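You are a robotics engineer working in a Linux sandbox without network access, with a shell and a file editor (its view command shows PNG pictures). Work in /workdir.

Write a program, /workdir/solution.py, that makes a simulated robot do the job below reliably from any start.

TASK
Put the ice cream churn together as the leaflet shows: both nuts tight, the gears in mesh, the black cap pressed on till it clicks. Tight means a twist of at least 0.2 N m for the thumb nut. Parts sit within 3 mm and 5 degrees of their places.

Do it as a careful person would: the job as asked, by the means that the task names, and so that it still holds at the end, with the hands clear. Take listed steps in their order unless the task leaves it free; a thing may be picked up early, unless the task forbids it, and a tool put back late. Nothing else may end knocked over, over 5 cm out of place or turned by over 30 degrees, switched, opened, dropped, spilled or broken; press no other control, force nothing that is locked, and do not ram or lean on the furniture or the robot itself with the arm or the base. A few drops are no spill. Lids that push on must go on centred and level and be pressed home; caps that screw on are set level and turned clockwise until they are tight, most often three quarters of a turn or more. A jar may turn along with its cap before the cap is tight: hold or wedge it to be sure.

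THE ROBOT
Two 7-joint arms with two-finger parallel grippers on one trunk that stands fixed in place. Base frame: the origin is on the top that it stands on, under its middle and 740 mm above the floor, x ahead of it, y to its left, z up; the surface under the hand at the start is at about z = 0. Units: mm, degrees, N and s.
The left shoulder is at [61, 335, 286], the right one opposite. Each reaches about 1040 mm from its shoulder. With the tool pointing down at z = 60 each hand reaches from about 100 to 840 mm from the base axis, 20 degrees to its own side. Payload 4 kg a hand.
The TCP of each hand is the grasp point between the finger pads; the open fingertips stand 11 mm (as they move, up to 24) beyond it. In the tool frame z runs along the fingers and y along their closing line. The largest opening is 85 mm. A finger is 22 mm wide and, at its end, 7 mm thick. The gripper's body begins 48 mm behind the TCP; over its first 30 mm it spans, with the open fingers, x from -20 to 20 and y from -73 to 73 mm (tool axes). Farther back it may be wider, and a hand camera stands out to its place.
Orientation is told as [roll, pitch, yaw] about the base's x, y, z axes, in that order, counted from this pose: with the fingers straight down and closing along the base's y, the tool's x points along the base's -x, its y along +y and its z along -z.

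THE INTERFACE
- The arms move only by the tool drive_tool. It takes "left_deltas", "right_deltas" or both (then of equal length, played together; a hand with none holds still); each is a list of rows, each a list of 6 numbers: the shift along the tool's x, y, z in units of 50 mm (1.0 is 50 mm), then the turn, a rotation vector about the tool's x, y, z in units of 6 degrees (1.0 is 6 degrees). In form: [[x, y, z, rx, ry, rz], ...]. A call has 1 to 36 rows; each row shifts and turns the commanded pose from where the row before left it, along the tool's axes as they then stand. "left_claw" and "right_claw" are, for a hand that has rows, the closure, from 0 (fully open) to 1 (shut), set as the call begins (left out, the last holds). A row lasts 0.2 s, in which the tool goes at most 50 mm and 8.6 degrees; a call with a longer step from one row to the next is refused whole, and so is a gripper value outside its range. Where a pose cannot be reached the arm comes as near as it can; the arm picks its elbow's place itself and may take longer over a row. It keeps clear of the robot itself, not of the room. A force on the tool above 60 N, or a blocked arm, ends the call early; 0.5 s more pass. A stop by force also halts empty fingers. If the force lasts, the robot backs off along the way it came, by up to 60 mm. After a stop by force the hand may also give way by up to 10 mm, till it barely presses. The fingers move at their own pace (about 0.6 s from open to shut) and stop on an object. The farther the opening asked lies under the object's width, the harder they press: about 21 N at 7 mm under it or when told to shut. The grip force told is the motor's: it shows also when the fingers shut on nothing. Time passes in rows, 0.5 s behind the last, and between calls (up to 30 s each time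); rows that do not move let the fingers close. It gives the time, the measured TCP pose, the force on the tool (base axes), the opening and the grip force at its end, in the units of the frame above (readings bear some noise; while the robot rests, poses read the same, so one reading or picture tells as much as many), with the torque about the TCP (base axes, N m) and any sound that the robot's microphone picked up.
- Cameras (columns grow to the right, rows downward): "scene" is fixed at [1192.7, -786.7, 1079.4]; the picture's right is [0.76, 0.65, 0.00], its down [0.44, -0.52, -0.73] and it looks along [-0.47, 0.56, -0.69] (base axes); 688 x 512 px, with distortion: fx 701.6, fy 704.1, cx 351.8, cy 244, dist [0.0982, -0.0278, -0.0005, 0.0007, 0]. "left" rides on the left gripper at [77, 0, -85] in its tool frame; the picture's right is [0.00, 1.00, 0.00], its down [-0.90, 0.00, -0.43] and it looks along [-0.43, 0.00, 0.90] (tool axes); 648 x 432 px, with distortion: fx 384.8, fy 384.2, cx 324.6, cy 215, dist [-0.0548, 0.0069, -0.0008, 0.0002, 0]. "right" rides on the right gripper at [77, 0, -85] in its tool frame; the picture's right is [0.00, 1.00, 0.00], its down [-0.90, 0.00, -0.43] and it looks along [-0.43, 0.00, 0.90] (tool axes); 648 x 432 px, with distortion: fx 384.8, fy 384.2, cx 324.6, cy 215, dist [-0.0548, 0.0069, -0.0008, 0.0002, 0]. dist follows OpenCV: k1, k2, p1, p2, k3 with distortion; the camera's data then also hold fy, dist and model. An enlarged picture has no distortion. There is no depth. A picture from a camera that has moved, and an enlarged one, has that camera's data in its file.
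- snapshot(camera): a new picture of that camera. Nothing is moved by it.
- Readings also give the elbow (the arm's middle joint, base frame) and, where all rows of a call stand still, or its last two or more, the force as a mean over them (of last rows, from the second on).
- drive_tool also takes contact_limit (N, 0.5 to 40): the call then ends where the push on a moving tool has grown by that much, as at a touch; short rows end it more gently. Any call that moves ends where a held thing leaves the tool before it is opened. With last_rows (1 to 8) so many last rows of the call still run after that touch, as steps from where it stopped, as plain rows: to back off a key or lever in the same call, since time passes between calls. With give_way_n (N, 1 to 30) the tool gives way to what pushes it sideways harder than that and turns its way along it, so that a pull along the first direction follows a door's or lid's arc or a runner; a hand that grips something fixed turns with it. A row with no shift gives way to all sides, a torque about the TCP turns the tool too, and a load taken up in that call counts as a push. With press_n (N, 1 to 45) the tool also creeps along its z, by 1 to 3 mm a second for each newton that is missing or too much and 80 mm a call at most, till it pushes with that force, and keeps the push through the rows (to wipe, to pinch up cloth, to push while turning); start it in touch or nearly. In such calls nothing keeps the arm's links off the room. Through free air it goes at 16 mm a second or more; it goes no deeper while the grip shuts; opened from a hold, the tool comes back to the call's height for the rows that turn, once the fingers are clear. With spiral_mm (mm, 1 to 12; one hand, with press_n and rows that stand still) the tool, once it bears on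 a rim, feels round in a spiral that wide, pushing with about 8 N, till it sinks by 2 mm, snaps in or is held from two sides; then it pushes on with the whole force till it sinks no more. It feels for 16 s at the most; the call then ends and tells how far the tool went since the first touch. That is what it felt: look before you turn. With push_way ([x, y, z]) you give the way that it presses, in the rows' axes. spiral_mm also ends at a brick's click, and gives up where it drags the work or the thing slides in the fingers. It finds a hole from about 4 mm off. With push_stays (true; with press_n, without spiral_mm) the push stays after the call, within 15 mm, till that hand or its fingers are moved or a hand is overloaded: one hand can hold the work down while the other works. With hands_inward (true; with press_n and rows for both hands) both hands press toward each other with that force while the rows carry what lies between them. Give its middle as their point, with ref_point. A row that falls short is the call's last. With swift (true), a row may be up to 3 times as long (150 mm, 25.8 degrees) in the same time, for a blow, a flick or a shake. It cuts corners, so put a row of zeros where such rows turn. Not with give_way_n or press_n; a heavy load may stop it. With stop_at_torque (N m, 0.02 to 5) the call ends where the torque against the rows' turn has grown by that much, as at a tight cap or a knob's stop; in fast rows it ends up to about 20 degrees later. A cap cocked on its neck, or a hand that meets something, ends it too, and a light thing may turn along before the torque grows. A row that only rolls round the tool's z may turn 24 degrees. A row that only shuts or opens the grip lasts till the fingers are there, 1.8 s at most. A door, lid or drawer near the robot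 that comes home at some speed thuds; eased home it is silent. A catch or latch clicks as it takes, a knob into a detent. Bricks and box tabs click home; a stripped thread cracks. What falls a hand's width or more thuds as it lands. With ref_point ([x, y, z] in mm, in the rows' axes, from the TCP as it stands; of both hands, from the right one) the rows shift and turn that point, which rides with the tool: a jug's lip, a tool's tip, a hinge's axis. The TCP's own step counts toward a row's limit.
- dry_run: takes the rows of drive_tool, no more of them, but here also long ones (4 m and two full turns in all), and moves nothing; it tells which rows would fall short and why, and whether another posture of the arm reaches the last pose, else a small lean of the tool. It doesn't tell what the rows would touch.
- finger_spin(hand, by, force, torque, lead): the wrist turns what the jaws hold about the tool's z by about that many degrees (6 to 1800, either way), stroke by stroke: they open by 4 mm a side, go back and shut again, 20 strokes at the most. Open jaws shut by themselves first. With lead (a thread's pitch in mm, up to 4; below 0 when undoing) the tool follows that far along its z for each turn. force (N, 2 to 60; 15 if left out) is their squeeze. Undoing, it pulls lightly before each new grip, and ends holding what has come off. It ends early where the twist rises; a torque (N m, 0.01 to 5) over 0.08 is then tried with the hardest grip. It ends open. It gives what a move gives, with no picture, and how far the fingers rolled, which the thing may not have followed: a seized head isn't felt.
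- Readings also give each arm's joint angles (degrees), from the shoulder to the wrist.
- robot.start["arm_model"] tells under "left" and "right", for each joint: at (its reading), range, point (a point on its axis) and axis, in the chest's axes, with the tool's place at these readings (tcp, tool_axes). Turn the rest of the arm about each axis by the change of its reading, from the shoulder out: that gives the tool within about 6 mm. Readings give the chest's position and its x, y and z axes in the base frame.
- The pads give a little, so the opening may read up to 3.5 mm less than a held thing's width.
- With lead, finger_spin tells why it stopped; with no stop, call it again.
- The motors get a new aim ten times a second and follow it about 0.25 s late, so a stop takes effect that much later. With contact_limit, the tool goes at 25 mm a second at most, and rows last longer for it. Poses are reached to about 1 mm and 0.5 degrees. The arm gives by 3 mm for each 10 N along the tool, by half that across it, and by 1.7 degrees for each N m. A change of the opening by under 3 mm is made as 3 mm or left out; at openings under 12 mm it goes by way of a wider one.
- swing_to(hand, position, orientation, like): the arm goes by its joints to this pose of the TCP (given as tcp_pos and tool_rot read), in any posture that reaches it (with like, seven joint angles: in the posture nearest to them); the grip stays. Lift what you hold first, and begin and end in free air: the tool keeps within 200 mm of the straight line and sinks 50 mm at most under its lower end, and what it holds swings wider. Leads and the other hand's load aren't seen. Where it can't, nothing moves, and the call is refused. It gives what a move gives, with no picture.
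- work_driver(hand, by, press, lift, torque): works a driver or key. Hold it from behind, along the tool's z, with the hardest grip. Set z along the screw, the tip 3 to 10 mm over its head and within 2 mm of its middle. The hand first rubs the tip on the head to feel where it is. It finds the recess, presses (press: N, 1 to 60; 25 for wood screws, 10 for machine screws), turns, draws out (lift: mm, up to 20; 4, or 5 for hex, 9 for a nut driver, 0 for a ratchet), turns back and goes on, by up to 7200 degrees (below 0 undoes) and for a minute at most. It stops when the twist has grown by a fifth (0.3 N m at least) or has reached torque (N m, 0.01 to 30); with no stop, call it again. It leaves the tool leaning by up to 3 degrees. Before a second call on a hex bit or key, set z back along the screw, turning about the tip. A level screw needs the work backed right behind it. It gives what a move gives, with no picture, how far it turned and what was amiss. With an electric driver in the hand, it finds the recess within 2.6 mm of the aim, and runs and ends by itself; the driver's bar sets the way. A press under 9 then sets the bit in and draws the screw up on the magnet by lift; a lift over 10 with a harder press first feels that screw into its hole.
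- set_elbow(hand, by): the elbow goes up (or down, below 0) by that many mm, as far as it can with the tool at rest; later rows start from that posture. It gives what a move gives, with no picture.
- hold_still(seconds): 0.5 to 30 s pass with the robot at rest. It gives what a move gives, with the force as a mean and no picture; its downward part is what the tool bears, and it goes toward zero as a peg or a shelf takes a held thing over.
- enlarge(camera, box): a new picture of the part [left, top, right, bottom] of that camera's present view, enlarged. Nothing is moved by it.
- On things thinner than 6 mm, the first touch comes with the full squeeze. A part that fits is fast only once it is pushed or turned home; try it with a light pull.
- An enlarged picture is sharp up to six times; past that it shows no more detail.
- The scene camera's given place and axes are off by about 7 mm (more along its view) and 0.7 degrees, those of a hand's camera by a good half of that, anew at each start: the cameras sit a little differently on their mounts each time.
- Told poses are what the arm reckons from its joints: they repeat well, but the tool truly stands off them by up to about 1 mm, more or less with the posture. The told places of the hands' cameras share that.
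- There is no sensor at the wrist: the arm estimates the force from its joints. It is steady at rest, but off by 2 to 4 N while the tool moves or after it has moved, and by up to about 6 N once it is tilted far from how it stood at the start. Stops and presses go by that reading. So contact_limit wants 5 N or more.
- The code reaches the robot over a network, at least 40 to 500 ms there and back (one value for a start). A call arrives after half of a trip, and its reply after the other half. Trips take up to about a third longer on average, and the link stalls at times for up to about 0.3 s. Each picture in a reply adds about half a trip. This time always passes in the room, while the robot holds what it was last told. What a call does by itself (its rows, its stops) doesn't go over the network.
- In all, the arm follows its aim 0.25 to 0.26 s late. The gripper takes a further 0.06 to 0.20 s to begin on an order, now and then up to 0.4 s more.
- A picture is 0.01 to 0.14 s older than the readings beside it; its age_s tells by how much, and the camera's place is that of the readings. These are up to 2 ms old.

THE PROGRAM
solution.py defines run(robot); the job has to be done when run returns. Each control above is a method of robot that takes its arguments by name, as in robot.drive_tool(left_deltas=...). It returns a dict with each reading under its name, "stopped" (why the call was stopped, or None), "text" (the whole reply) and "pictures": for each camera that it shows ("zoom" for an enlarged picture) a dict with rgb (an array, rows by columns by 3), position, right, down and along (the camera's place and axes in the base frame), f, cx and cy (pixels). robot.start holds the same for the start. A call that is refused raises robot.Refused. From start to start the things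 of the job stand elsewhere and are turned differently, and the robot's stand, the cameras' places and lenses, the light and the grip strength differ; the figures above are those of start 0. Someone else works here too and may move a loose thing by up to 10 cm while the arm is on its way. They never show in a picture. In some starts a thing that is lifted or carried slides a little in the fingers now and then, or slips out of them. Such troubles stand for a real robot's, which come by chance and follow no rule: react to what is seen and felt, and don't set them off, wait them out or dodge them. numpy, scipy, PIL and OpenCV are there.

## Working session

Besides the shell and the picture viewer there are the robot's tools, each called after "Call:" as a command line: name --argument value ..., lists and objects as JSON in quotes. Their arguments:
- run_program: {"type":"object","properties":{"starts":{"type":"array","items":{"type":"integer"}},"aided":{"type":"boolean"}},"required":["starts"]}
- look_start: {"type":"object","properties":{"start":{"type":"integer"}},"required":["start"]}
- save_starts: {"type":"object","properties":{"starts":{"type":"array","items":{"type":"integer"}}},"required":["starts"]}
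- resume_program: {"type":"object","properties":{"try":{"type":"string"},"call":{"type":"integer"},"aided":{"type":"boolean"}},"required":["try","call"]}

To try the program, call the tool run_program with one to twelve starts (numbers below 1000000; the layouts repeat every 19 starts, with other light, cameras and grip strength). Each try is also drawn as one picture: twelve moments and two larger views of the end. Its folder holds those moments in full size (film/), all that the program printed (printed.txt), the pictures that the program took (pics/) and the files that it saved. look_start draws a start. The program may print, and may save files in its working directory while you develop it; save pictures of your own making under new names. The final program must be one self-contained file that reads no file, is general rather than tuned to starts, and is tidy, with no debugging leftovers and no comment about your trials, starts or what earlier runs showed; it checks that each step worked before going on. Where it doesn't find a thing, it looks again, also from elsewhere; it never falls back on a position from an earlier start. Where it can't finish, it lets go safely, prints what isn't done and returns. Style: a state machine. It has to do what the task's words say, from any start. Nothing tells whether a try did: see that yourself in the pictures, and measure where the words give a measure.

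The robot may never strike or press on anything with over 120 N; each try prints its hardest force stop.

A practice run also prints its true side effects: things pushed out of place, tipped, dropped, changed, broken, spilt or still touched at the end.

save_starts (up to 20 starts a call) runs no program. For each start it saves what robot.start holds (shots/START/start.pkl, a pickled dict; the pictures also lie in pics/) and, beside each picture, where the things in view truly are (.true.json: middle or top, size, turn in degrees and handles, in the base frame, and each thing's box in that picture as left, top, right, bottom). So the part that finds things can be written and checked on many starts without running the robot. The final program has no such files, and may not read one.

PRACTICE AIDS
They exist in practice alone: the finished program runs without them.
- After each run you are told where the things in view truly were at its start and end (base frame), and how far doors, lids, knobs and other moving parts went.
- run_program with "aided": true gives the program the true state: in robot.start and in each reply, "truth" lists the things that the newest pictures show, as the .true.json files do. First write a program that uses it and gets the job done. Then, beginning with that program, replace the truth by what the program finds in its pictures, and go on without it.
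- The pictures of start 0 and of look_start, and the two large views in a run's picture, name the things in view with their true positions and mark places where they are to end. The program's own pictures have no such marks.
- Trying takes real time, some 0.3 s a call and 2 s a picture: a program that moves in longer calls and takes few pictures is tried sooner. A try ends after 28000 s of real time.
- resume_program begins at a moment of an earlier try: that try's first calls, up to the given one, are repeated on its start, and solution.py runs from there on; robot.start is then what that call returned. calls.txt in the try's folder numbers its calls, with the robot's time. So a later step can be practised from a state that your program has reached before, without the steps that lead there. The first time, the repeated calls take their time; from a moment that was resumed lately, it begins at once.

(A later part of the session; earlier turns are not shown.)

Call:
run_program --starts '[500,501,502,503,504,505,506,507,508,509,510,511]'

```text
start 500: the program ran to its end; ended at 1253 s after 426 calls; force stops 0; side effects: none; picture: runs/029_start500/film.png
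truly, at the start (base frame, mm): steel canister middle [385.0, -375.0, 69.0], turned -175.0 degrees; freezer block middle [555.0, -155.0, 64.0], turned -90.0 degrees; freezer block middle [555.0, -243.0, 64.0], turned 90.0 degrees; freezer block middle [415.0, -165.0, 64.0], turned 90.0 degrees; freezer block middle [375.0, -262.0, 64.0], turned -147.0 degrees; churn paddle middle [395.0, 260.0, 94.0], turned 90.0 degrees; white canister lid middle [622.0, -348.0, 25.0], turned 84.0 degrees; red bridge middle [480.0, 171.0, 36.0], turned 0.0 degrees; small gear middle [625.0, 289.0, 22.0], turned -171.0 degrees; crank gear middle [550.0, 270.0, 31.0], turned 90.0 degrees; thumb nut middle [384.0, 355.0, 19.0], turned 89.0 degrees; thumb nut middle [534.0, 409.0, 12.0], turned -175.0 degrees; pin cap middle [483.0, 351.0, 20.0], turned 71.0 degrees; ice cream churn leaflet middle [207.0, 64.0, 133.0], turned 92.0 degrees; churn pail middle [450.0, -5.0, 95.0], turned 90.0 degrees; ice cream churn board middle [480.0, -5.0, 17.0], turned 90.0 degrees
truly, at the end (base frame, mm): steel canister middle [451.0, -5.0, 79.0], turned 37.0 degrees; freezer block middle [491.0, -44.0, 74.0], turned -45.0 degrees; freezer block middle [489.0, 34.0, 74.0], turned 45.0 degrees; freezer block middle [409.0, -43.0, 74.0], turned -135.0 degrees; white canister lid middle [451.0, -5.0, 143.0], turned 105.0 degrees; red bridge middle [429.0, -5.0, 176.0], turned 90.0 degrees; small gear middle [451.0, -5.0, 181.0], turned 148.0 degrees; crank gear middle [408.0, -5.0, 191.0], turned 66.0 degrees; thumb nut middle [450.0, -93.0, 178.0], turned 19.0 degrees; thumb nut middle [450.0, 83.0, 178.0], turned 79.0 degrees; pin cap middle [407.0, -4.0, 190.0], turned 27.0 degrees; yellow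 t-shirt middle [172.0, -609.0, 33.0], its own corners (two of the hem, then the upper outer ends) [[187.0, -565.0, 1.0], [191.0, -620.0, 1.0], [191.0, -708.0, 1.0], [120.0, -564.0, 1.0]], the middle of its top edge [170.0, -639.0, 57.0], 19% lying open
carry: the canister slipped out of the fingers
carry: the canister slipped out of the fingers
The churn is put together.

start 501: the program ran to its end; ended at 1281 s after 372 calls; force stops 0; side effects: none; picture: runs/029_start501/film.png
truly, at the start (base frame, mm): steel canister middle [478.0, -265.0, 69.0], turned -144.0 degrees; freezer block middle [685.0, -36.0, 64.0], turned 155.0 degrees; freezer block middle [655.0, -143.0, 64.0], turned 90.0 degrees; freezer block middle [500.0, -51.0, 64.0], turned -95.0 degrees; freezer block middle [444.0, -162.0, 64.0], turned -80.0 degrees; churn paddle middle [495.0, 360.0, 94.0], turned 90.0 degrees; white canister lid middle [721.0, -295.0, 21.0], turned 28.0 degrees; red bridge middle [580.0, 271.0, 36.0], turned 0.0 degrees; small gear middle [724.0, 353.0, 22.0], turned -176.0 degrees; crank gear middle [435.0, 440.0, 31.0], turned -84.0 degrees; thumb nut middle [677.0, 162.0, 19.0], turned 91.0 degrees; thumb nut middle [585.0, 342.0, 19.0], turned -44.0 degrees; pin cap middle [708.0, 266.0, 20.0], turned 22.0 degrees; ice cream churn leaflet middle [247.0, 89.0, 133.0], turned 86.0 degrees; churn pail middle [550.0, 95.0, 95.0], turned 90.0 degrees; ice cream churn board middle [580.0, 95.0, 17.0], turned 90.0 degrees
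truly, at the end (base frame, mm): steel canister middle [549.0, 95.0, 79.0], turned -128.0 degrees; freezer block middle [591.0, 134.0, 74.0], turned 44.0 degrees; freezer block middle [589.0, 54.0, 74.0], turned -43.0 degrees; freezer block middle [510.0, 135.0, 74.0], turned 134.0 degrees; freezer block middle [508.0, 55.0, 74.0], turned -135.0 degrees; white canister lid middle [548.0, 95.0, 143.0], turned 66.0 degrees; red bridge middle [528.0, 96.0, 176.0], turned 90.0 degrees; small gear middle [549.0, 95.0, 181.0], turned 153.0 degrees; crank gear middle [507.0, 95.0, 191.0], turned -128.0 degrees; thumb nut middle [550.0, 183.0, 178.0], turned 64.0 degrees; thumb nut middle [549.0, 7.0, 178.0], turned -100.0 degrees; pin cap middle [507.0, 96.0, 190.0], turned 62.0 degrees; yellow t-shirt middle [272.0, -509.0, 33.0], its own corners (two of the hem, then the upper outer ends) [[287.0, -465.0, 1.0], [291.0, -520.0, 1.0], [291.0, -608.0, 1.0], [220.0, -464.0, 1.0]], the middle of its top edge [270.0, -539.0, 57.0], 19% lying open
carry: the small gear slipped out of the fingers
The churn is put together.

start 502: the program ran to its end; ended at 1284 s after 409 calls; force stops 0; side effects: none; picture: runs/029_start502/film.png
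truly, at the start (base frame, mm): steel canister middle [528.0, -348.0, 69.0], turned 161.0 degrees; freezer block middle [655.0, -105.0, 64.0], turned -90.0 degrees; freezer block middle [638.0, -192.0, 64.0], turned -159.0 degrees; freezer block middle [515.0, -115.0, 64.0], turned 90.0 degrees; freezer block middle [513.0, -196.0, 64.0], turned -90.0 degrees; churn paddle middle [495.0, 310.0, 94.0], turned 90.0 degrees; white canister lid middle [671.0, -338.0, 25.0], turned 78.0 degrees; red bridge middle [580.0, 221.0, 36.0], turned 0.0 degrees; small gear middle [729.0, 207.0, 22.0], turned -32.0 degrees; crank gear middle [695.0, 325.0, 31.0], turned 145.0 degrees; thumb nut middle [703.0, 419.0, 19.0], turned 96.0 degrees; thumb nut middle [547.0, 359.0, 19.0], turned 63.0 degrees; pin cap middle [479.0, 468.0, 9.0], turned -44.0 degrees; churn pail middle [550.0, 45.0, 95.0], turned 90.0 degrees; ice cream churn leaflet middle [259.0, -43.0, 133.0], turned 96.0 degrees; ice cream churn board middle [580.0, 45.0, 17.0], turned 90.0 degrees
truly, at the end (base frame, mm): steel canister middle [550.0, 44.0, 79.0], turned -173.0 degrees; freezer block middle [591.0, 85.0, 74.0], turned 45.0 degrees; freezer block middle [509.0, 5.0, 74.0], turned -135.0 degrees; freezer block middle [510.0, 85.0, 74.0], turned 135.0 degrees; freezer block middle [589.0, 5.0, 74.0], turned -45.0 degrees; churn paddle middle [551.0, 45.0, 108.0], turned 60.0 degrees; white canister lid middle [551.0, 44.0, 143.0], turned 90.0 degrees; red bridge middle [529.0, 46.0, 176.0], turned 90.0 degrees; small gear middle [551.0, 45.0, 181.0], turned -31.0 degrees; crank gear middle [507.0, 46.0, 191.0], turned 127.0 degrees; thumb nut middle [550.0, -43.0, 178.0], turned 20.0 degrees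; thumb nut middle [551.0, 133.0, 178.0], turned 18.0 degrees; pin cap middle [508.0, 46.0, 190.0], turned 17.0 degrees; yellow t-shirt middle [272.0, -559.0, 33.0], its own corners (two of the hem, then the upper outer ends) [[287.0, -515.0, 1.0], [291.0, -570.0, 1.0], [291.0, -658.0, 1.0], [220.0, -514.0, 1.0]], the middle of its top edge [270.0, -589.0, 57.0], 19% lying open
approach: the black cap has been moved
The churn is put together.

start 503: the program ran to its end; ended at 1187 s after 394 calls; force stops 0; side effects: none; picture: runs/029_start503/film.png
truly, at the start (base frame, mm): steel canister middle [215.0, -211.0, 69.0], turned -48.0 degrees; freezer block middle [495.0, -148.0, 64.0], turned -135.0 degrees; freezer block middle [433.0, -211.0, 64.0], turned 45.0 degrees; freezer block middle [389.0, -57.0, 64.0], turned 45.0 degrees; freezer block middle [321.0, -88.0, 64.0], turned 36.0 degrees; churn paddle middle [675.0, 258.0, 94.0], turned 45.0 degrees; white canister lid middle [357.0, -320.0, 25.0], turned -108.0 degrees; red bridge middle [672.0, 135.0, 36.0], turned -45.0 degrees; small gear middle [498.0, 170.0, 22.0], turned 168.0 degrees; crank gear middle [817.0, 250.0, 31.0], turned 14.0 degrees; thumb nut middle [592.0, 253.0, 19.0], turned -31.0 degrees; thumb nut middle [712.0, 398.0, 12.0], turned 37.0 degrees; pin cap middle [698.0, 236.0, 20.0], turned -159.0 degrees; ice cream churn leaflet middle [379.0, 255.0, 133.0], turned 48.0 degrees; churn pail middle [527.0, 32.0, 95.0], turned 45.0 degrees; ice cream churn board middle [548.0, 11.0, 17.0], turned 45.0 degrees
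truly, at the end (base frame, mm): steel canister middle [527.0, 32.0, 79.0], turned 52.0 degrees; freezer block middle [470.0, 34.0, 74.0], turned -179.0 degrees; freezer block middle [527.0, 88.0, 74.0], turned 90.0 degrees; freezer block middle [583.0, 31.0, 74.0], turned 0.0 degrees; freezer block middle [527.0, -24.0, 74.0], turned -90.0 degrees; churn paddle middle [527.0, 32.0, 108.0], turned 15.0 degrees; white canister lid middle [527.0, 33.0, 143.0], turned -83.0 degrees; red bridge middle [512.0, 48.0, 176.0], turned 45.0 degrees; small gear middle [527.0, 32.0, 181.0], turned -164.0 degrees; crank gear middle [497.0, 63.0, 191.0], turned 6.0 degrees; thumb nut middle [465.0, -30.0, 178.0], turned -84.0 degrees; thumb nut middle [589.0, 95.0, 178.0], turned -116.0 degrees; pin cap middle [497.0, 63.0, 190.0], turned -128.0 degrees; ice cream churn leaflet middle [379.0, 255.0, 133.0], turned 48.0 degrees
approach: the canister lies 8 mm from where it was seen
The churn is put together.

start 504: the program ran to its end; ended at 1467 s after 435 calls; force stops 0; side effects: none; picture: runs/029_start504/film.png
truly, at the start (base frame, mm): steel canister middle [474.0, -334.0, 69.0], turned -60.0 degrees; freezer block middle [630.0, -111.0, 64.0], turned 83.0 degrees; freezer block middle [596.0, -219.0, 64.0], turned 92.0 degrees; freezer block middle [465.0, -115.0, 64.0], turned 90.0 degrees; freezer block middle [415.0, -194.0, 64.0], turned -104.0 degrees; churn paddle middle [445.0, 310.0, 94.0], turned 90.0 degrees; white canister lid middle [610.0, -313.0, 25.0], turned 86.0 degrees; red bridge middle [530.0, 221.0, 36.0], turned 0.0 degrees; small gear middle [349.0, 378.0, 12.0], turned 88.0 degrees; crank gear middle [554.0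, 323.0, 31.0], turned -141.0 degrees; thumb nut middle [654.0, 68.0, 19.0], turned 66.0 degrees; thumb nut middle [636.0, 479.0, 8.0], turned -26.0 degrees; pin cap middle [679.0, 211.0, 20.0], turned 69.0 degrees; ice cream churn leaflet middle [247.0, 6.0, 133.0], turned 91.0 degrees; churn pail middle [500.0, 45.0, 95.0], turned 90.0 degrees; ice cream churn board middle [530.0, 45.0, 17.0], turned 90.0 degrees
truly, at the end (base frame, mm): steel canister middle [501.0, 44.0, 79.0], turned -30.0 degrees; freezer block middle [540.0, 83.0, 74.0], turned 45.0 degrees; freezer block middle [461.0, 3.0, 74.0], turned -137.0 degrees; freezer block middle [462.0, 84.0, 74.0], turned 136.0 degrees; freezer block middle [542.0, 5.0, 74.0], turned -45.0 degrees; white canister lid middle [501.0, 44.0, 143.0], turned 120.0 degrees; red bridge middle [479.0, 44.0, 176.0], turned 90.0 degrees; small gear middle [500.0, 45.0, 181.0], turned 58.0 degrees; crank gear middle [458.0, 45.0, 191.0], turned -173.0 degrees; thumb nut middle [500.0, -44.0, 178.0], turned 19.0 degrees; thumb nut middle [501.0, 132.0, 178.0], turned 31.0 degrees; pin cap middle [458.0, 44.0, 190.0], turned 33.0 degrees; yellow t-shirt middle [222.0, -559.0, 33.0], its own corners (two of the hem, then the upper outer ends) [[237.0, -515.0, 1.0], [241.0, -570.0, 1.0], [241.0, -658.0, 1.0], [170.0, -514.0, 1.0]], the middle of its top edge [220.0, -589.0, 57.0], 19% lying open
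The churn is put together.

start 505: the program ran to its end; ended at 1242 s after 404 calls; force stops 0; side effects: none; picture: runs/029_start505/film.png
truly, at the start (base frame, mm): steel canister middle [510.0, -420.0, 69.0], turned 1.0 degrees; freezer block middle [605.0, -205.0, 64.0], turned -90.0 degrees; freezer block middle [605.0, -293.0, 64.0], turned 90.0 degrees; freezer block middle [465.0, -215.0, 64.0], turned 90.0 degrees; freezer block middle [398.0, -329.0, 64.0], turned -45.0 degrees; churn paddle middle [445.0, 210.0, 94.0], turned 90.0 degrees; white canister lid middle [646.0, -402.0, 25.0], turned 63.0 degrees; red bridge middle [530.0, 121.0, 36.0], turned 0.0 degrees; small gear middle [665.0, 292.0, 22.0], turned 82.0 degrees; crank gear middle [430.0, 308.0, 31.0], turned 116.0 degrees; thumb nut middle [641.0, 20.0, 19.0], turned -112.0 degrees; thumb nut middle [481.0, 218.0, 19.0], turned -9.0 degrees; pin cap middle [387.0, 107.0, 20.0], turned 126.0 degrees; churn pail middle [500.0, -55.0, 95.0], turned 90.0 degrees; ice cream churn board middle [530.0, -55.0, 17.0], turned 90.0 degrees; ice cream churn leaflet middle [217.0, -25.0, 133.0], turned 91.0 degrees
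truly, at the end (base frame, mm): steel canister middle [500.0, -55.0, 79.0], turned 52.0 degrees; freezer block middle [540.0, -16.0, 74.0], turned 44.0 degrees; freezer block middle [460.0, -95.0, 74.0], turned -136.0 degrees; freezer block middle [460.0, -16.0, 74.0], turned 134.0 degrees; freezer block middle [541.0, -96.0, 74.0], turned -45.0 degrees; churn paddle middle [500.0, -55.0, 108.0], turned 61.0 degrees; white canister lid middle [500.0, -55.0, 143.0], turned 104.0 degrees; red bridge middle [480.0, -55.0, 176.0], turned 90.0 degrees; small gear middle [500.0, -55.0, 181.0], turned 65.0 degrees; crank gear middle [458.0, -55.0, 191.0], turned 75.0 degrees; thumb nut middle [499.0, -143.0, 178.0], turned -153.0 degrees; thumb nut middle [500.0, 33.0, 178.0], turned -57.0 degrees; pin cap middle [458.0, -55.0, 190.0], turned 117.0 degrees; yellow t-shirt middle [222.0, -659.0, 33.0], its own corners (two of the hem, then the upper outer ends) [[237.0, -615.0, 1.0], [241.0, -670.0, 1.0], [241.0, -758.0, 1.0], [170.0, -614.0, 1.0]], the middle of its top edge [220.0, -689.0, 57.0], 19% lying open
grasp: the freezer block slipped out of the fingers
The churn is put together.

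start 506: the program ran to its end; ended at 1110 s after 372 calls; force stops 0; side effects: none; picture: runs/029_start506/film.png
truly, at the start (base frame, mm): steel canister middle [515.0, -331.0, 69.0], turned -29.0 degrees; freezer block middle [655.0, -105.0, 64.0], turned -90.0 degrees; freezer block middle [641.0, -197.0, 64.0], turned -103.0 degrees; freezer block middle [515.0, -115.0, 64.0], turned 90.0 degrees; freezer block middle [515.0, -183.0, 64.0], turned -90.0 degrees; churn paddle middle [495.0, 310.0, 94.0], turned 90.0 degrees; white canister lid middle [652.0, -331.0, 25.0], turned 126.0 degrees; red bridge middle [580.0, 221.0, 36.0], turned 0.0 degrees; small gear middle [700.0, 397.0, 22.0], turned -165.0 degrees; crank gear middle [581.0, 328.0, 31.0], turned -55.0 degrees; thumb nut middle [719.0, 347.0, 19.0], turned -146.0 degrees; thumb nut middle [535.0, 459.0, 12.0], turned -5.0 degrees; pin cap middle [468.0, 307.0, 20.0], turned -28.0 degrees; ice cream churn leaflet middle [290.0, 6.0, 133.0], turned 86.0 degrees; churn pail middle [550.0, 45.0, 95.0], turned 90.0 degrees; ice cream churn board middle [580.0, 45.0, 17.0], turned 90.0 degrees
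truly, at the end (base frame, mm): steel canister middle [551.0, 45.0, 79.0], turned -1.0 degrees; freezer block middle [590.0, 85.0, 74.0], turned 45.0 degrees; freezer block middle [511.0, 5.0, 74.0], turned -135.0 degrees; freezer block middle [510.0, 84.0, 74.0], turned 135.0 degrees; freezer block middle [590.0, 6.0, 74.0], turned -46.0 degrees; white canister lid middle [552.0, 45.0, 143.0], turned 157.0 degrees; red bridge middle [530.0, 46.0, 176.0], turned 90.0 degrees; small gear middle [552.0, 45.0, 181.0], turned 150.0 degrees; crank gear middle [508.0, 46.0, 191.0], turned -91.0 degrees; thumb nut middle [550.0, -43.0, 178.0], turned 154.0 degrees; thumb nut middle [551.0, 133.0, 178.0], turned -41.0 degrees; pin cap middle [508.0, 46.0, 190.0], turned -113.0 degrees; yellow t-shirt middle [272.0, -559.0, 33.0], its own corners (two of the hem, then the upper outer ends) [[287.0, -515.0, 1.0], [291.0, -570.0, 1.0], [291.0, -658.0, 1.0], [220.0, -514.0, 1.0]], the middle of its top edge [270.0, -589.0, 57.0], 19% lying open
The churn is put together.

start 507: the program ran to its end; ended at 1450 s after 433 calls; force stops 0; side effects: none; picture: runs/029_start507/film.png
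truly, at the start (base frame, mm): steel canister middle [245.0, -241.0, 69.0], turned -106.0 degrees; freezer block middle [492.0, -178.0, 64.0], turned -118.0 degrees; freezer block middle [433.0, -211.0, 64.0], turned 45.0 degrees; freezer block middle [374.0, -47.0, 64.0], turned -137.0 degrees; freezer block middle [341.0, -104.0, 64.0], turned -135.0 degrees; churn paddle middle [675.0, 258.0, 94.0], turned 45.0 degrees; white canister lid middle [374.0, -334.0, 25.0], turned 113.0 degrees; red bridge middle [672.0, 135.0, 36.0], turned -45.0 degrees; small gear middle [817.0, 89.0, 22.0], turned 78.0 degrees; crank gear middle [901.0, 162.0, 31.0], turned 106.0 degrees; thumb nut middle [704.0, 393.0, 10.0], turned -61.0 degrees; thumb nut middle [760.0, 315.0, 19.0], turned 132.0 degrees; pin cap middle [665.0, 293.0, 20.0], turned 132.0 degrees; ice cream churn leaflet middle [396.0, 293.0, 133.0], turned 49.0 degrees; churn pail middle [527.0, 32.0, 95.0], turned 45.0 degrees; ice cream churn board middle [548.0, 11.0, 17.0], turned 45.0 degrees
truly, at the end (base frame, mm): steel canister middle [526.0, 32.0, 79.0], turned -67.0 degrees; freezer block middle [583.0, 32.0, 74.0], turned -1.0 degrees; freezer block middle [528.0, 89.0, 74.0], turned 90.0 degrees; freezer block middle [472.0, 31.0, 74.0], turned -180.0 degrees; freezer block middle [528.0, -24.0, 74.0], turned -90.0 degrees; white canister lid middle [526.0, 33.0, 143.0], turned 143.0 degrees; red bridge middle [513.0, 48.0, 176.0], turned 45.0 degrees; small gear middle [526.0, 33.0, 181.0], turned 109.0 degrees; crank gear middle [498.0, 63.0, 191.0], turned 100.0 degrees; thumb nut middle [589.0, 94.0, 178.0], turned -146.0 degrees; thumb nut middle [465.0, -30.0, 178.0], turned 65.0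 degrees; pin cap middle [498.0, 63.0, 190.0], turned 100.0 degrees; ice cream churn leaflet middle [396.0, 293.0, 133.0], turned 49.0 degrees
carry: the freezer block slipped out of the fingers
grasp: the bridge slipped out of the fingers
grasp: the bridge slipped out of the fingers
The churn is put together.

start 508: the program ran to its end; ended at 1167 s after 365 calls; force stops 0; side effects: none; picture: runs/029_start508/film.png
truly, at the start (base frame, mm): steel canister middle [686.0, -219.0, 69.0], turned 135.0 degrees; freezer block middle [643.0, 0.0, 64.0], turned -45.0 degrees; freezer block middle [665.0, -60.0, 64.0], turned -48.0 degrees; freezer block middle [504.0, -125.0, 64.0], turned 149.0 degrees; freezer block middle [557.0, -170.0, 64.0], turned -39.0 degrees; churn paddle middle [237.0, 180.0, 94.0], turned 135.0 degrees; white canister lid middle [780.0, -164.0, 25.0], turned 49.0 degrees; red bridge middle [360.0, 177.0, 36.0], turned 45.0 degrees; small gear middle [308.0, 327.0, 22.0], turned -43.0 degrees; crank gear middle [305.0, 244.0, 31.0], turned -139.0 degrees; thumb nut middle [282.0, 399.0, 19.0], turned -42.0 degrees; thumb nut middle [239.0, 105.0, 19.0], turned 160.0 degrees; pin cap middle [192.0, 145.0, 20.0], turned -93.0 degrees; churn pail middle [463.0, 32.0, 95.0], turned 135.0 degrees; ice cream churn leaflet middle [251.0, -154.0, 133.0], turned 144.0 degrees; ice cream churn board middle [484.0, 53.0, 17.0], turned 135.0 degrees
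truly, at the end (base frame, mm): steel canister middle [462.0, 33.0, 79.0], turned 165.0 degrees; freezer block middle [461.0, 88.0, 74.0], turned 90.0 degrees; freezer block middle [462.0, -24.0, 74.0], turned -90.0 degrees; freezer block middle [408.0, 33.0, 74.0], turned -180.0 degrees; freezer block middle [518.0, 33.0, 74.0], turned 1.0 degrees; churn paddle middle [462.0, 33.0, 108.0], turned 105.0 degrees; white canister lid middle [462.0, 33.0, 143.0], turned 83.0 degrees; red bridge middle [448.0, 18.0, 176.0], turned 135.0 degrees; small gear middle [462.0, 33.0, 181.0], turned -78.0 degrees; crank gear middle [433.0, 2.0, 191.0], turned -175.0 degrees; thumb nut middle [400.0, 94.0, 178.0], turned -114.0 degrees; thumb nut middle [525.0, -30.0, 178.0], turned 134.0 degrees; pin cap middle [432.0, 2.0, 190.0], turned -52.0 degrees
The churn is put together.

start 509: the program ran to its end; ended at 1466 s after 442 calls; force stops 0; side effects: none; picture: runs/029_start509/film.png
truly, at the start (base frame, mm): steel canister middle [231.0, -209.0, 69.0], turned 164.0 degrees; freezer block middle [495.0, -148.0, 64.0], turned -135.0 degrees; freezer block middle [433.0, -211.0, 64.0], turned 45.0 degrees; freezer block middle [389.0, -57.0, 64.0], turned 45.0 degrees; freezer block middle [273.0, -94.0, 64.0], turned 18.0 degrees; churn paddle middle [675.0, 258.0, 94.0], turned 45.0 degrees; white canister lid middle [349.0, -368.0, 21.0], turned 63.0 degrees; red bridge middle [672.0, 135.0, 36.0], turned -45.0 degrees; small gear middle [832.0, 337.0, 12.0], turned -49.0 degrees; crank gear middle [716.0, 207.0, 31.0], turned 134.0 degrees; thumb nut middle [712.0, -6.0, 19.0], turned -26.0 degrees; thumb nut middle [606.0, 258.0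, 19.0], turned -148.0 degrees; pin cap middle [716.0, 367.0, 20.0], turned -132.0 degrees; churn pail middle [527.0, 32.0, 95.0], turned 45.0 degrees
truly, at the end (base frame, mm): steel canister middle [528.0, 32.0, 79.0], turned -150.0 degrees; freezer block middle [472.0, 33.0, 74.0], turned -180.0 degrees; freezer block middle [528.0, 89.0, 74.0], turned 90.0 degrees; freezer block middle [584.0, 33.0, 74.0], turned 0.0 degrees; freezer block middle [528.0, -24.0, 74.0], turned -90.0 degrees; white canister lid middle [527.0, 32.0, 143.0], turned 172.0 degrees; red bridge middle [511.0, 47.0, 176.0], turned 45.0 degrees; small gear middle [527.0, 33.0, 181.0], turned 18.0 degrees; crank gear middle [496.0, 62.0, 191.0], turned 141.0 degrees; thumb nut middle [589.0, 94.0, 178.0], turned -85.0 degrees; thumb nut middle [465.0, -30.0, 178.0], turned 155.0 degrees; pin cap middle [496.0, 62.0, 190.0], turned -138.0 degrees; ice cream churn leaflet middle [355.0, 275.0, 133.0], turned 60.0 degrees
approach: the canister lies 10 mm from where it was seen
The churn is put together.

start 510: the program ran to its end; ended at 1287 s after 411 calls; force stops 0; side effects: none; picture: runs/029_start510/film.png
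truly, at the start (base frame, mm): steel canister middle [452.0, -345.0, 69.0], turned -136.0 degrees; freezer block middle [621.0, -156.0, 64.0], turned -93.0 degrees; freezer block middle [605.0, -243.0, 64.0], turned 90.0 degrees; freezer block middle [465.0, -165.0, 64.0], turned 90.0 degrees; freezer block middle [410.0, -233.0, 64.0], turned 106.0 degrees; churn paddle middle [445.0, 260.0, 94.0], turned 90.0 degrees; white canister lid middle [620.0, -389.0, 25.0], turned 5.0 degrees; red bridge middle [530.0, 171.0, 36.0], turned 0.0 degrees; small gear middle [519.0, 286.0, 22.0], turned 82.0 degrees; crank gear middle [689.0, 311.0, 29.0], turned 107.0 degrees; thumb nut middle [667.0, 431.0, 8.0], turned 24.0 degrees; thumb nut middle [400.0, 298.0, 19.0], turned -70.0 degrees; pin cap middle [580.0, 249.0, 20.0], turned 4.0 degrees; ice cream churn leaflet middle [220.0, -25.0, 133.0], turned 83.0 degrees; churn pail middle [500.0, -5.0, 95.0], turned 90.0 degrees; ice cream churn board middle [530.0, -5.0, 17.0], turned 90.0 degrees
truly, at the end (base frame, mm): steel canister middle [500.0, -6.0, 79.0], turned -105.0 degrees; freezer block middle [541.0, -44.0, 74.0], turned -45.0 degrees; freezer block middle [540.0, 33.0, 74.0], turned 45.0 degrees; freezer block middle [461.0, -44.0, 74.0], turned -134.0 degrees; freezer block middle [462.0, 35.0, 74.0], turned 137.0 degrees; churn paddle middle [500.0, -6.0, 108.0], turned 60.0 degrees; white canister lid middle [500.0, -6.0, 143.0], turned 24.0 degrees; red bridge middle [480.0, -6.0, 176.0], turned 90.0 degrees; small gear middle [500.0, -7.0, 181.0], turned 58.0 degrees; crank gear middle [458.0, -6.0, 191.0], turned 76.0 degrees; thumb nut middle [501.0, 82.0, 178.0], turned -42.0 degrees;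 thumb nut middle [501.0, -94.0, 178.0], turned -129.0 degrees; pin cap middle [458.0, -6.0, 190.0], turned 5.0 degrees; yellow t-shirt middle [222.0, -609.0, 33.0], its own corners (two of the hem, then the upper outer ends) [[237.0, -565.0, 1.0], [241.0, -620.0, 1.0], [241.0, -708.0, 1.0], [170.0, -564.0, 1.0]], the middle of its top edge [220.0, -639.0, 57.0], 19% lying open
grasp: the thumb nut slipped out of the fingers
The churn is put together.

start 511: the program ran to its end; ended at 1139 s after 350 calls; force stops 0; side effects: none; picture: runs/029_start511/film.png
truly, at the start (base frame, mm): steel canister middle [552.0, -369.0, 69.0], turned 174.0 degrees; freezer block middle [662.0, -180.0, 64.0], turned 75.0 degrees; freezer block middle [655.0, -243.0, 64.0], turned 90.0 degrees; freezer block middle [454.0, -142.0, 64.0], turned -95.0 degrees; freezer block middle [515.0, -233.0, 64.0], turned -90.0 degrees; churn paddle middle [495.0, 260.0, 94.0], turned 90.0 degrees; white canister lid middle [678.0, -338.0, 25.0], turned -149.0 degrees; red bridge middle [580.0, 171.0, 36.0], turned 0.0 degrees; small gear middle [431.0, 227.0, 22.0], turned -148.0 degrees; crank gear middle [495.0, 370.0, 31.0], turned -79.0 degrees; thumb nut middle [722.0, 165.0, 19.0], turned -133.0 degrees; thumb nut middle [528.0, 249.0, 19.0], turned 84.0 degrees; pin cap middle [437.0, 291.0, 20.0], turned 67.0 degrees; churn pail middle [550.0, -5.0, 95.0], turned 90.0 degrees; ice cream churn leaflet middle [250.0, 16.0, 133.0], turned 78.0 degrees; ice cream churn board middle [580.0, -5.0, 17.0], turned 90.0 degrees
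truly, at the end (base frame, mm): steel canister middle [550.0, -4.0, 79.0], turned -158.0 degrees; freezer block middle [512.0, -45.0, 74.0], turned -136.0 degrees; freezer block middle [590.0, 34.0, 74.0], turned 45.0 degrees; freezer block middle [590.0, -45.0, 74.0], turned -45.0 degrees; freezer block middle [510.0, 36.0, 74.0], turned 135.0 degrees; white canister lid middle [551.0, -3.0, 143.0], turned -121.0 degrees; red bridge middle [529.0, -4.0, 176.0], turned 89.0 degrees; small gear middle [550.0, -4.0, 181.0], turned -122.0 degrees; crank gear middle [508.0, -4.0, 191.0], turned -125.0 degrees; thumb nut middle [550.0, -93.0, 178.0], turned 169.0 degrees; thumb nut middle [551.0, 83.0, 178.0], turned 50.0 degrees; pin cap middle [508.0, -4.0, 190.0], turned 37.0 degrees; yellow t-shirt middle [272.0, -609.0, 33.0], its own corners (two of the hem, then the upper outer ends) [[287.0, -565.0, 1.0], [291.0, -620.0, 1.0], [291.0, -708.0, 1.0], [220.0, -564.0, 1.0]], the middle of its top edge [270.0, -639.0, 57.0], 19% lying open
The churn is put together.
```

View /workdir/runs/029_start500/film.png

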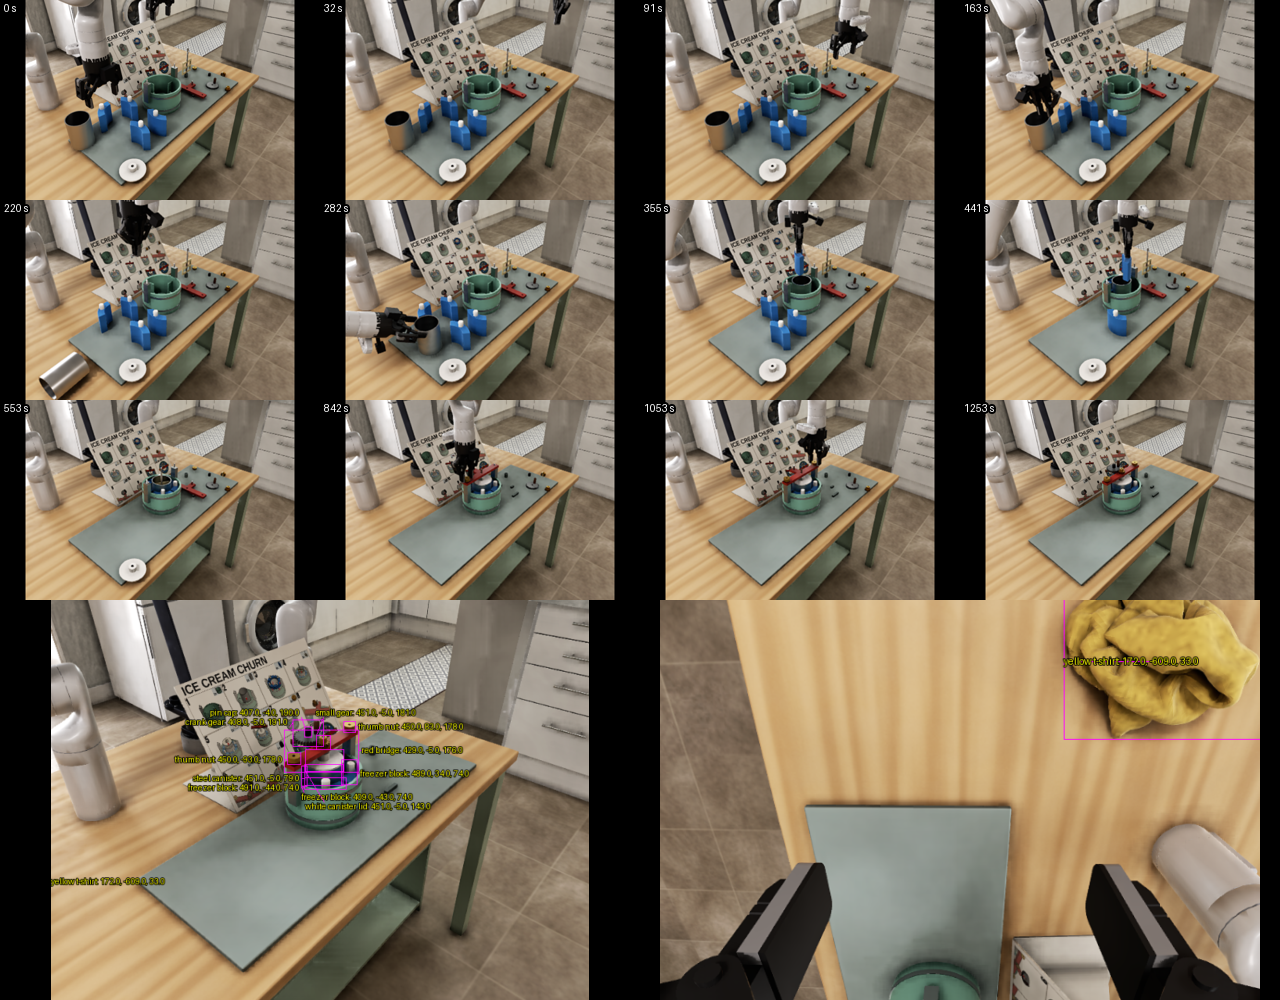

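```bash
cd /workdir/runs; ls 029_start500; ls 029_start500/film; ls 029_start500/pics | tail -8; grep -n -i finger_spin 029_start500/calls.txt | head -20; tail -12 029_start500/calls.txt | cut -c1-260; cmp /workdir/solution.py /workdir/dev/final_029.py && echo same
```

```text
calls.txt
film
film.png
pics
printed.txt
solution.py
00_0s.png
01_32s.png
02_91s.png
03_163s.png
04_220s.png
05_282s.png
06_355s.png
07_441s.png
08_553s.png
09_842s.png
10_1053s.png
11_1253s.png
460_zoom.json
460_zoom.png
462_zoom.json
462_zoom.png
465_zoom.json
465_zoom.png
472_zoom.json
472_zoom.png
305:305 723.9 s finger_spin
307:307 782.7 s finger_spin
309:309 842.0 s finger_spin
311:311 858.0 s finger_spin
350:350 992.7 s finger_spin
352:352 1052.5 s finger_spin
354:354 1112.3 s finger_spin
356:356 1125.4 s finger_spin
415 1233.8 s drive_tool
416 1233.9 s enlarge
417 1235.0 s drive_tool
418 1235.0 s enlarge
419 1238.1 s drive_tool
420 1240.2 s drive_tool
421 1241.8 s drive_tool
422 1243.2 s drive_tool
423 1244.9 s drive_tool
424 1245.9 s drive_tool
425 1246.0 s enlarge
426 1253.4 s drive_tool
same
```

```bash
cd /workdir/runs; python3 - <<'E'
import glob,json,numpy as np
from PIL import Image,ImageDraw
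W=Image.new('RGB',(4*380,4*300))
k=0
for s in range(500,512):
    f=sorted(glob.glob(f'029_start{s}/pics/*_zoom.png'),key=lambda p:int(p.split('/')[-1].split('_')[0]))
    im=Image.open(f[-5] if False else f[-1]).convert('RGB'); im.thumbnail((380,300)); ImageDraw.Draw(im).text((4,4),str(s),fill='yellow')
    W.paste(im,((k%4)*380,(k//4)*300)); k+=1
# start 500: pictures of the pail with all blocks
calls=[l.split() for l in open('029_start500/calls.txt')]
f=sorted(glob.glob('029_start500/pics/*_zoom.png'),key=lambda p:int(p.split('/')[-1].split('_')[0]))
print([p.split('/')[-1][:3] for p in f])
W=W.crop((0,0,4*380,900)); W.save('/tmp/a.png')
sel=f[len(f)//2-8:len(f)//2+16]
V=Image.new('RGB',(6*250,4*220))
for k,p in enumerate(sel):
    im=Image.open(p).convert('RGB'); im.thumbnail((250,220)); ImageDraw.Draw(im).text((4,4),p.split('/')[-1],fill='yellow')
    V.paste(im,((k%6)*250,(k//6)*220))
V.save('/tmp/b.png')
E
for s in 5{00..11}; do echo "$s: $(tr '\n' '|' < 029_start$s/printed.txt | cut -c1-220)"; done
```

```text
['008', '009', '013', '035', '038', '041', '043', '046', '048', '051', '053', '056', '058', '062', '063', '066', '071', '075', '085', '087', '091', '096', '107', '109', '115', '120', '122', '128', '130', '134', '139', '142', '144', '146', '153', '158', '162', '165', '168', '170', '176', '180', '184', '189', '191', '193', '199', '203', '207', '210', '213', '215', '220', '222', '224', '229', '233', '236', '238', '240', '246', '251', '255', '259', '261', '263', '269', '275', '279', '282', '283', '285', '286', '288', '297', '301', '305', '309', '310', '312', '313', '315', '322', '328', '332', '335', '337', '339', '354', '359', '363', '366', '371', '373', '377', '381', '384', '386', '388', '404', '408', '412', '415', '417', '419', '425', '430', '434', '437', '438',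 '440', '441', '443', '449', '453', '457', '460', '462', '465', '472']
500: carry: the canister slipped out of the fingers|carry: the canister slipped out of the fingers|The churn is put together.|
501: carry: the small gear slipped out of the fingers|The churn is put together.|
502: approach: the black cap has been moved|The churn is put together.|
503: approach: the canister lies 8 mm from where it was seen|The churn is put together.|
504: The churn is put together.|
505: grasp: the freezer block slipped out of the fingers|The churn is put together.|
506: The churn is put together.|
507: carry: the freezer block slipped out of the fingers|grasp: the bridge slipped out of the fingers|grasp: the bridge slipped out of the fingers|The churn is put together.|
508: The churn is put together.|
509: approach: the canister lies 10 mm from where it was seen|The churn is put together.|
510: grasp: the thumb nut slipped out of the fingers|The churn is put together.|
511: The churn is put together.|
```

View /tmp/a.png

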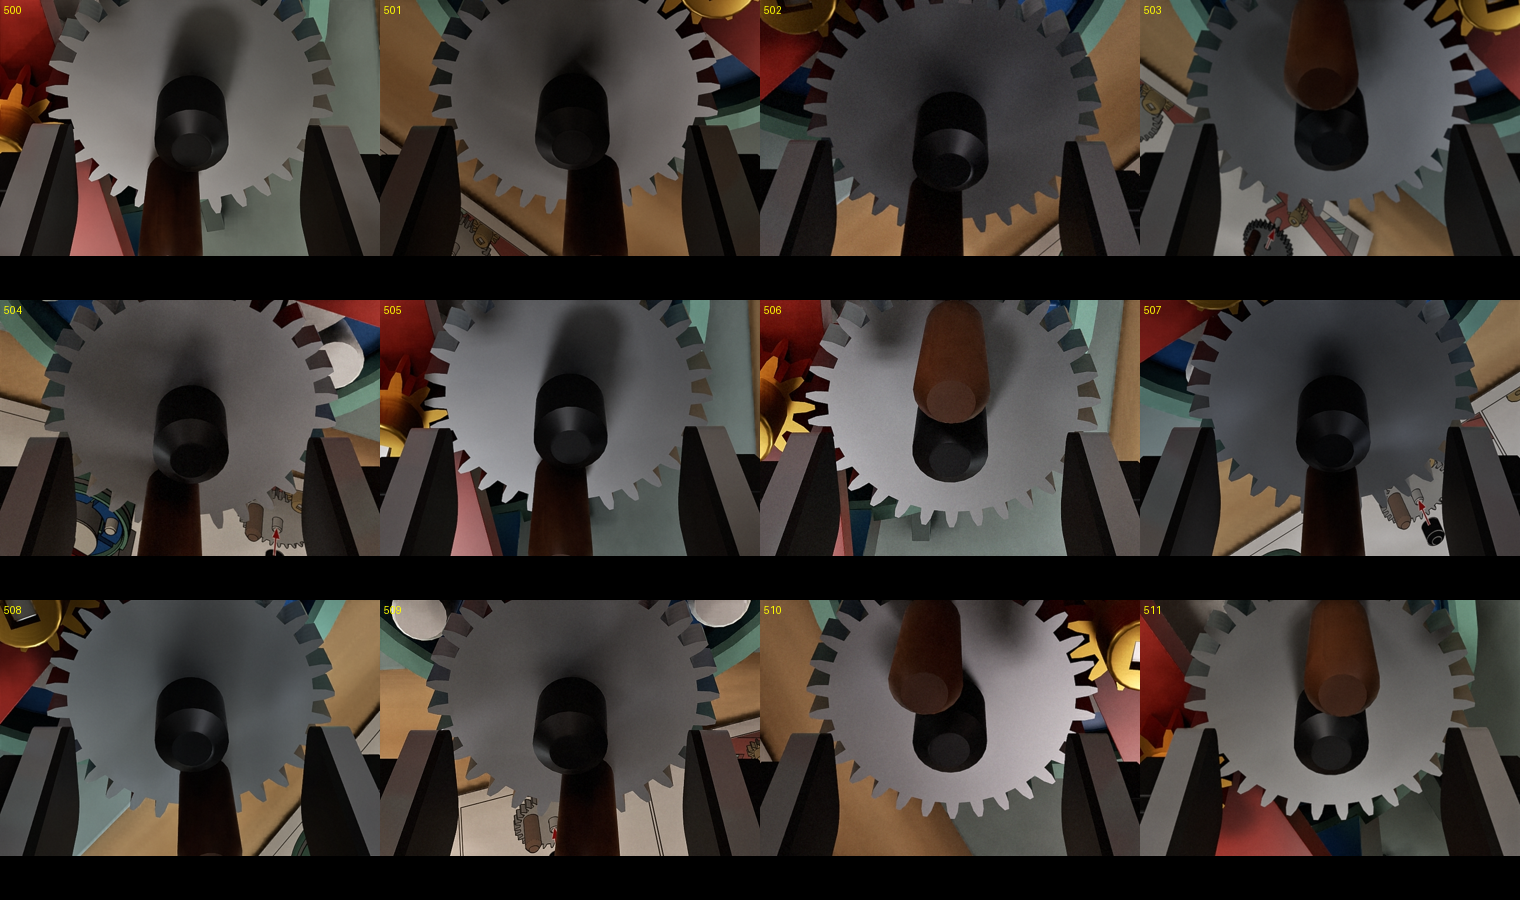

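View /tmp/b.png

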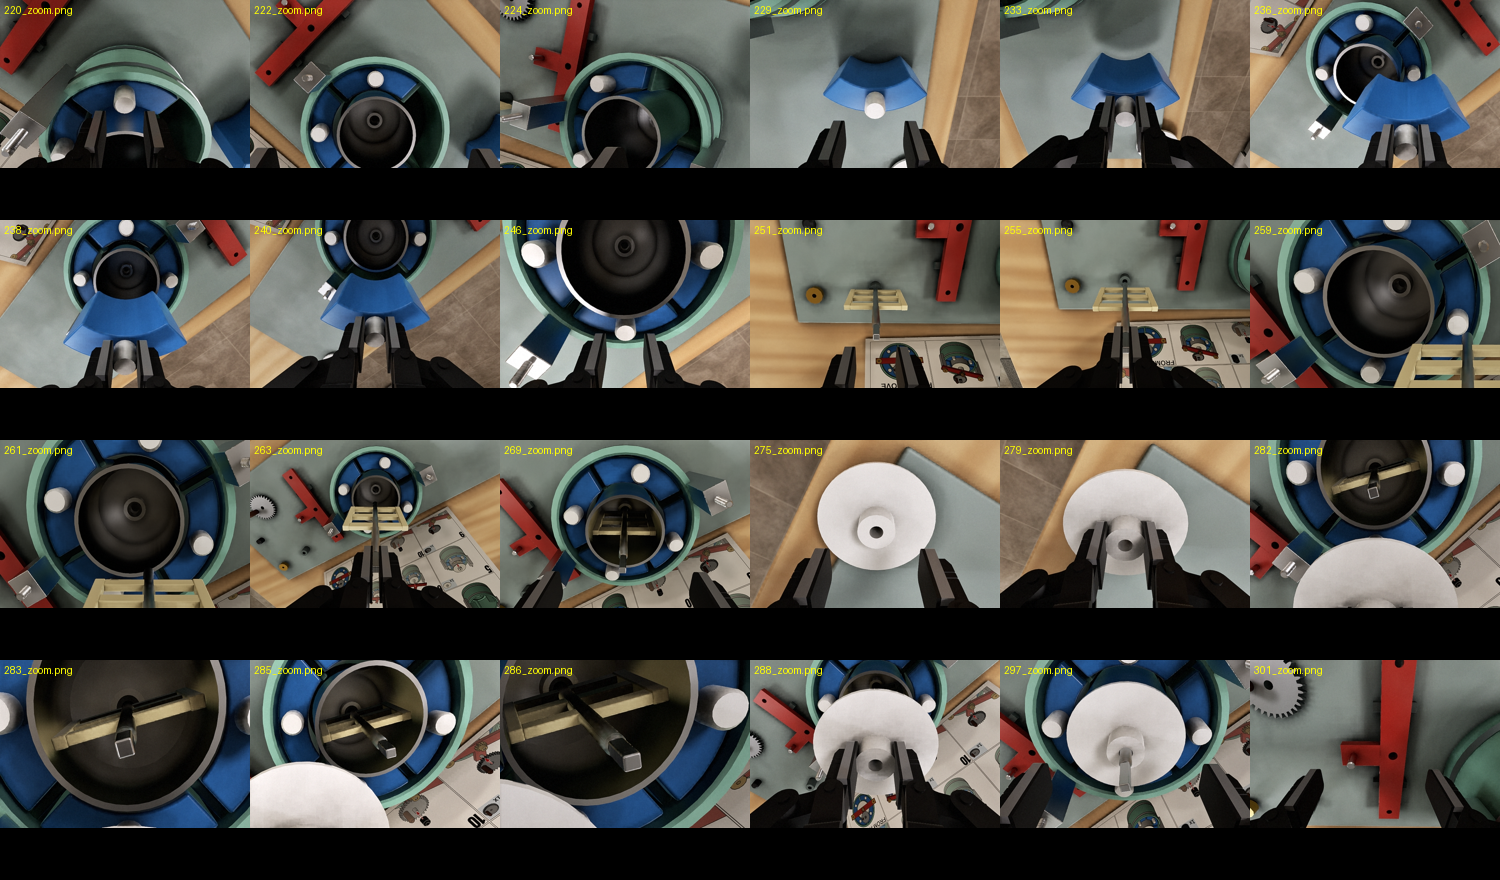

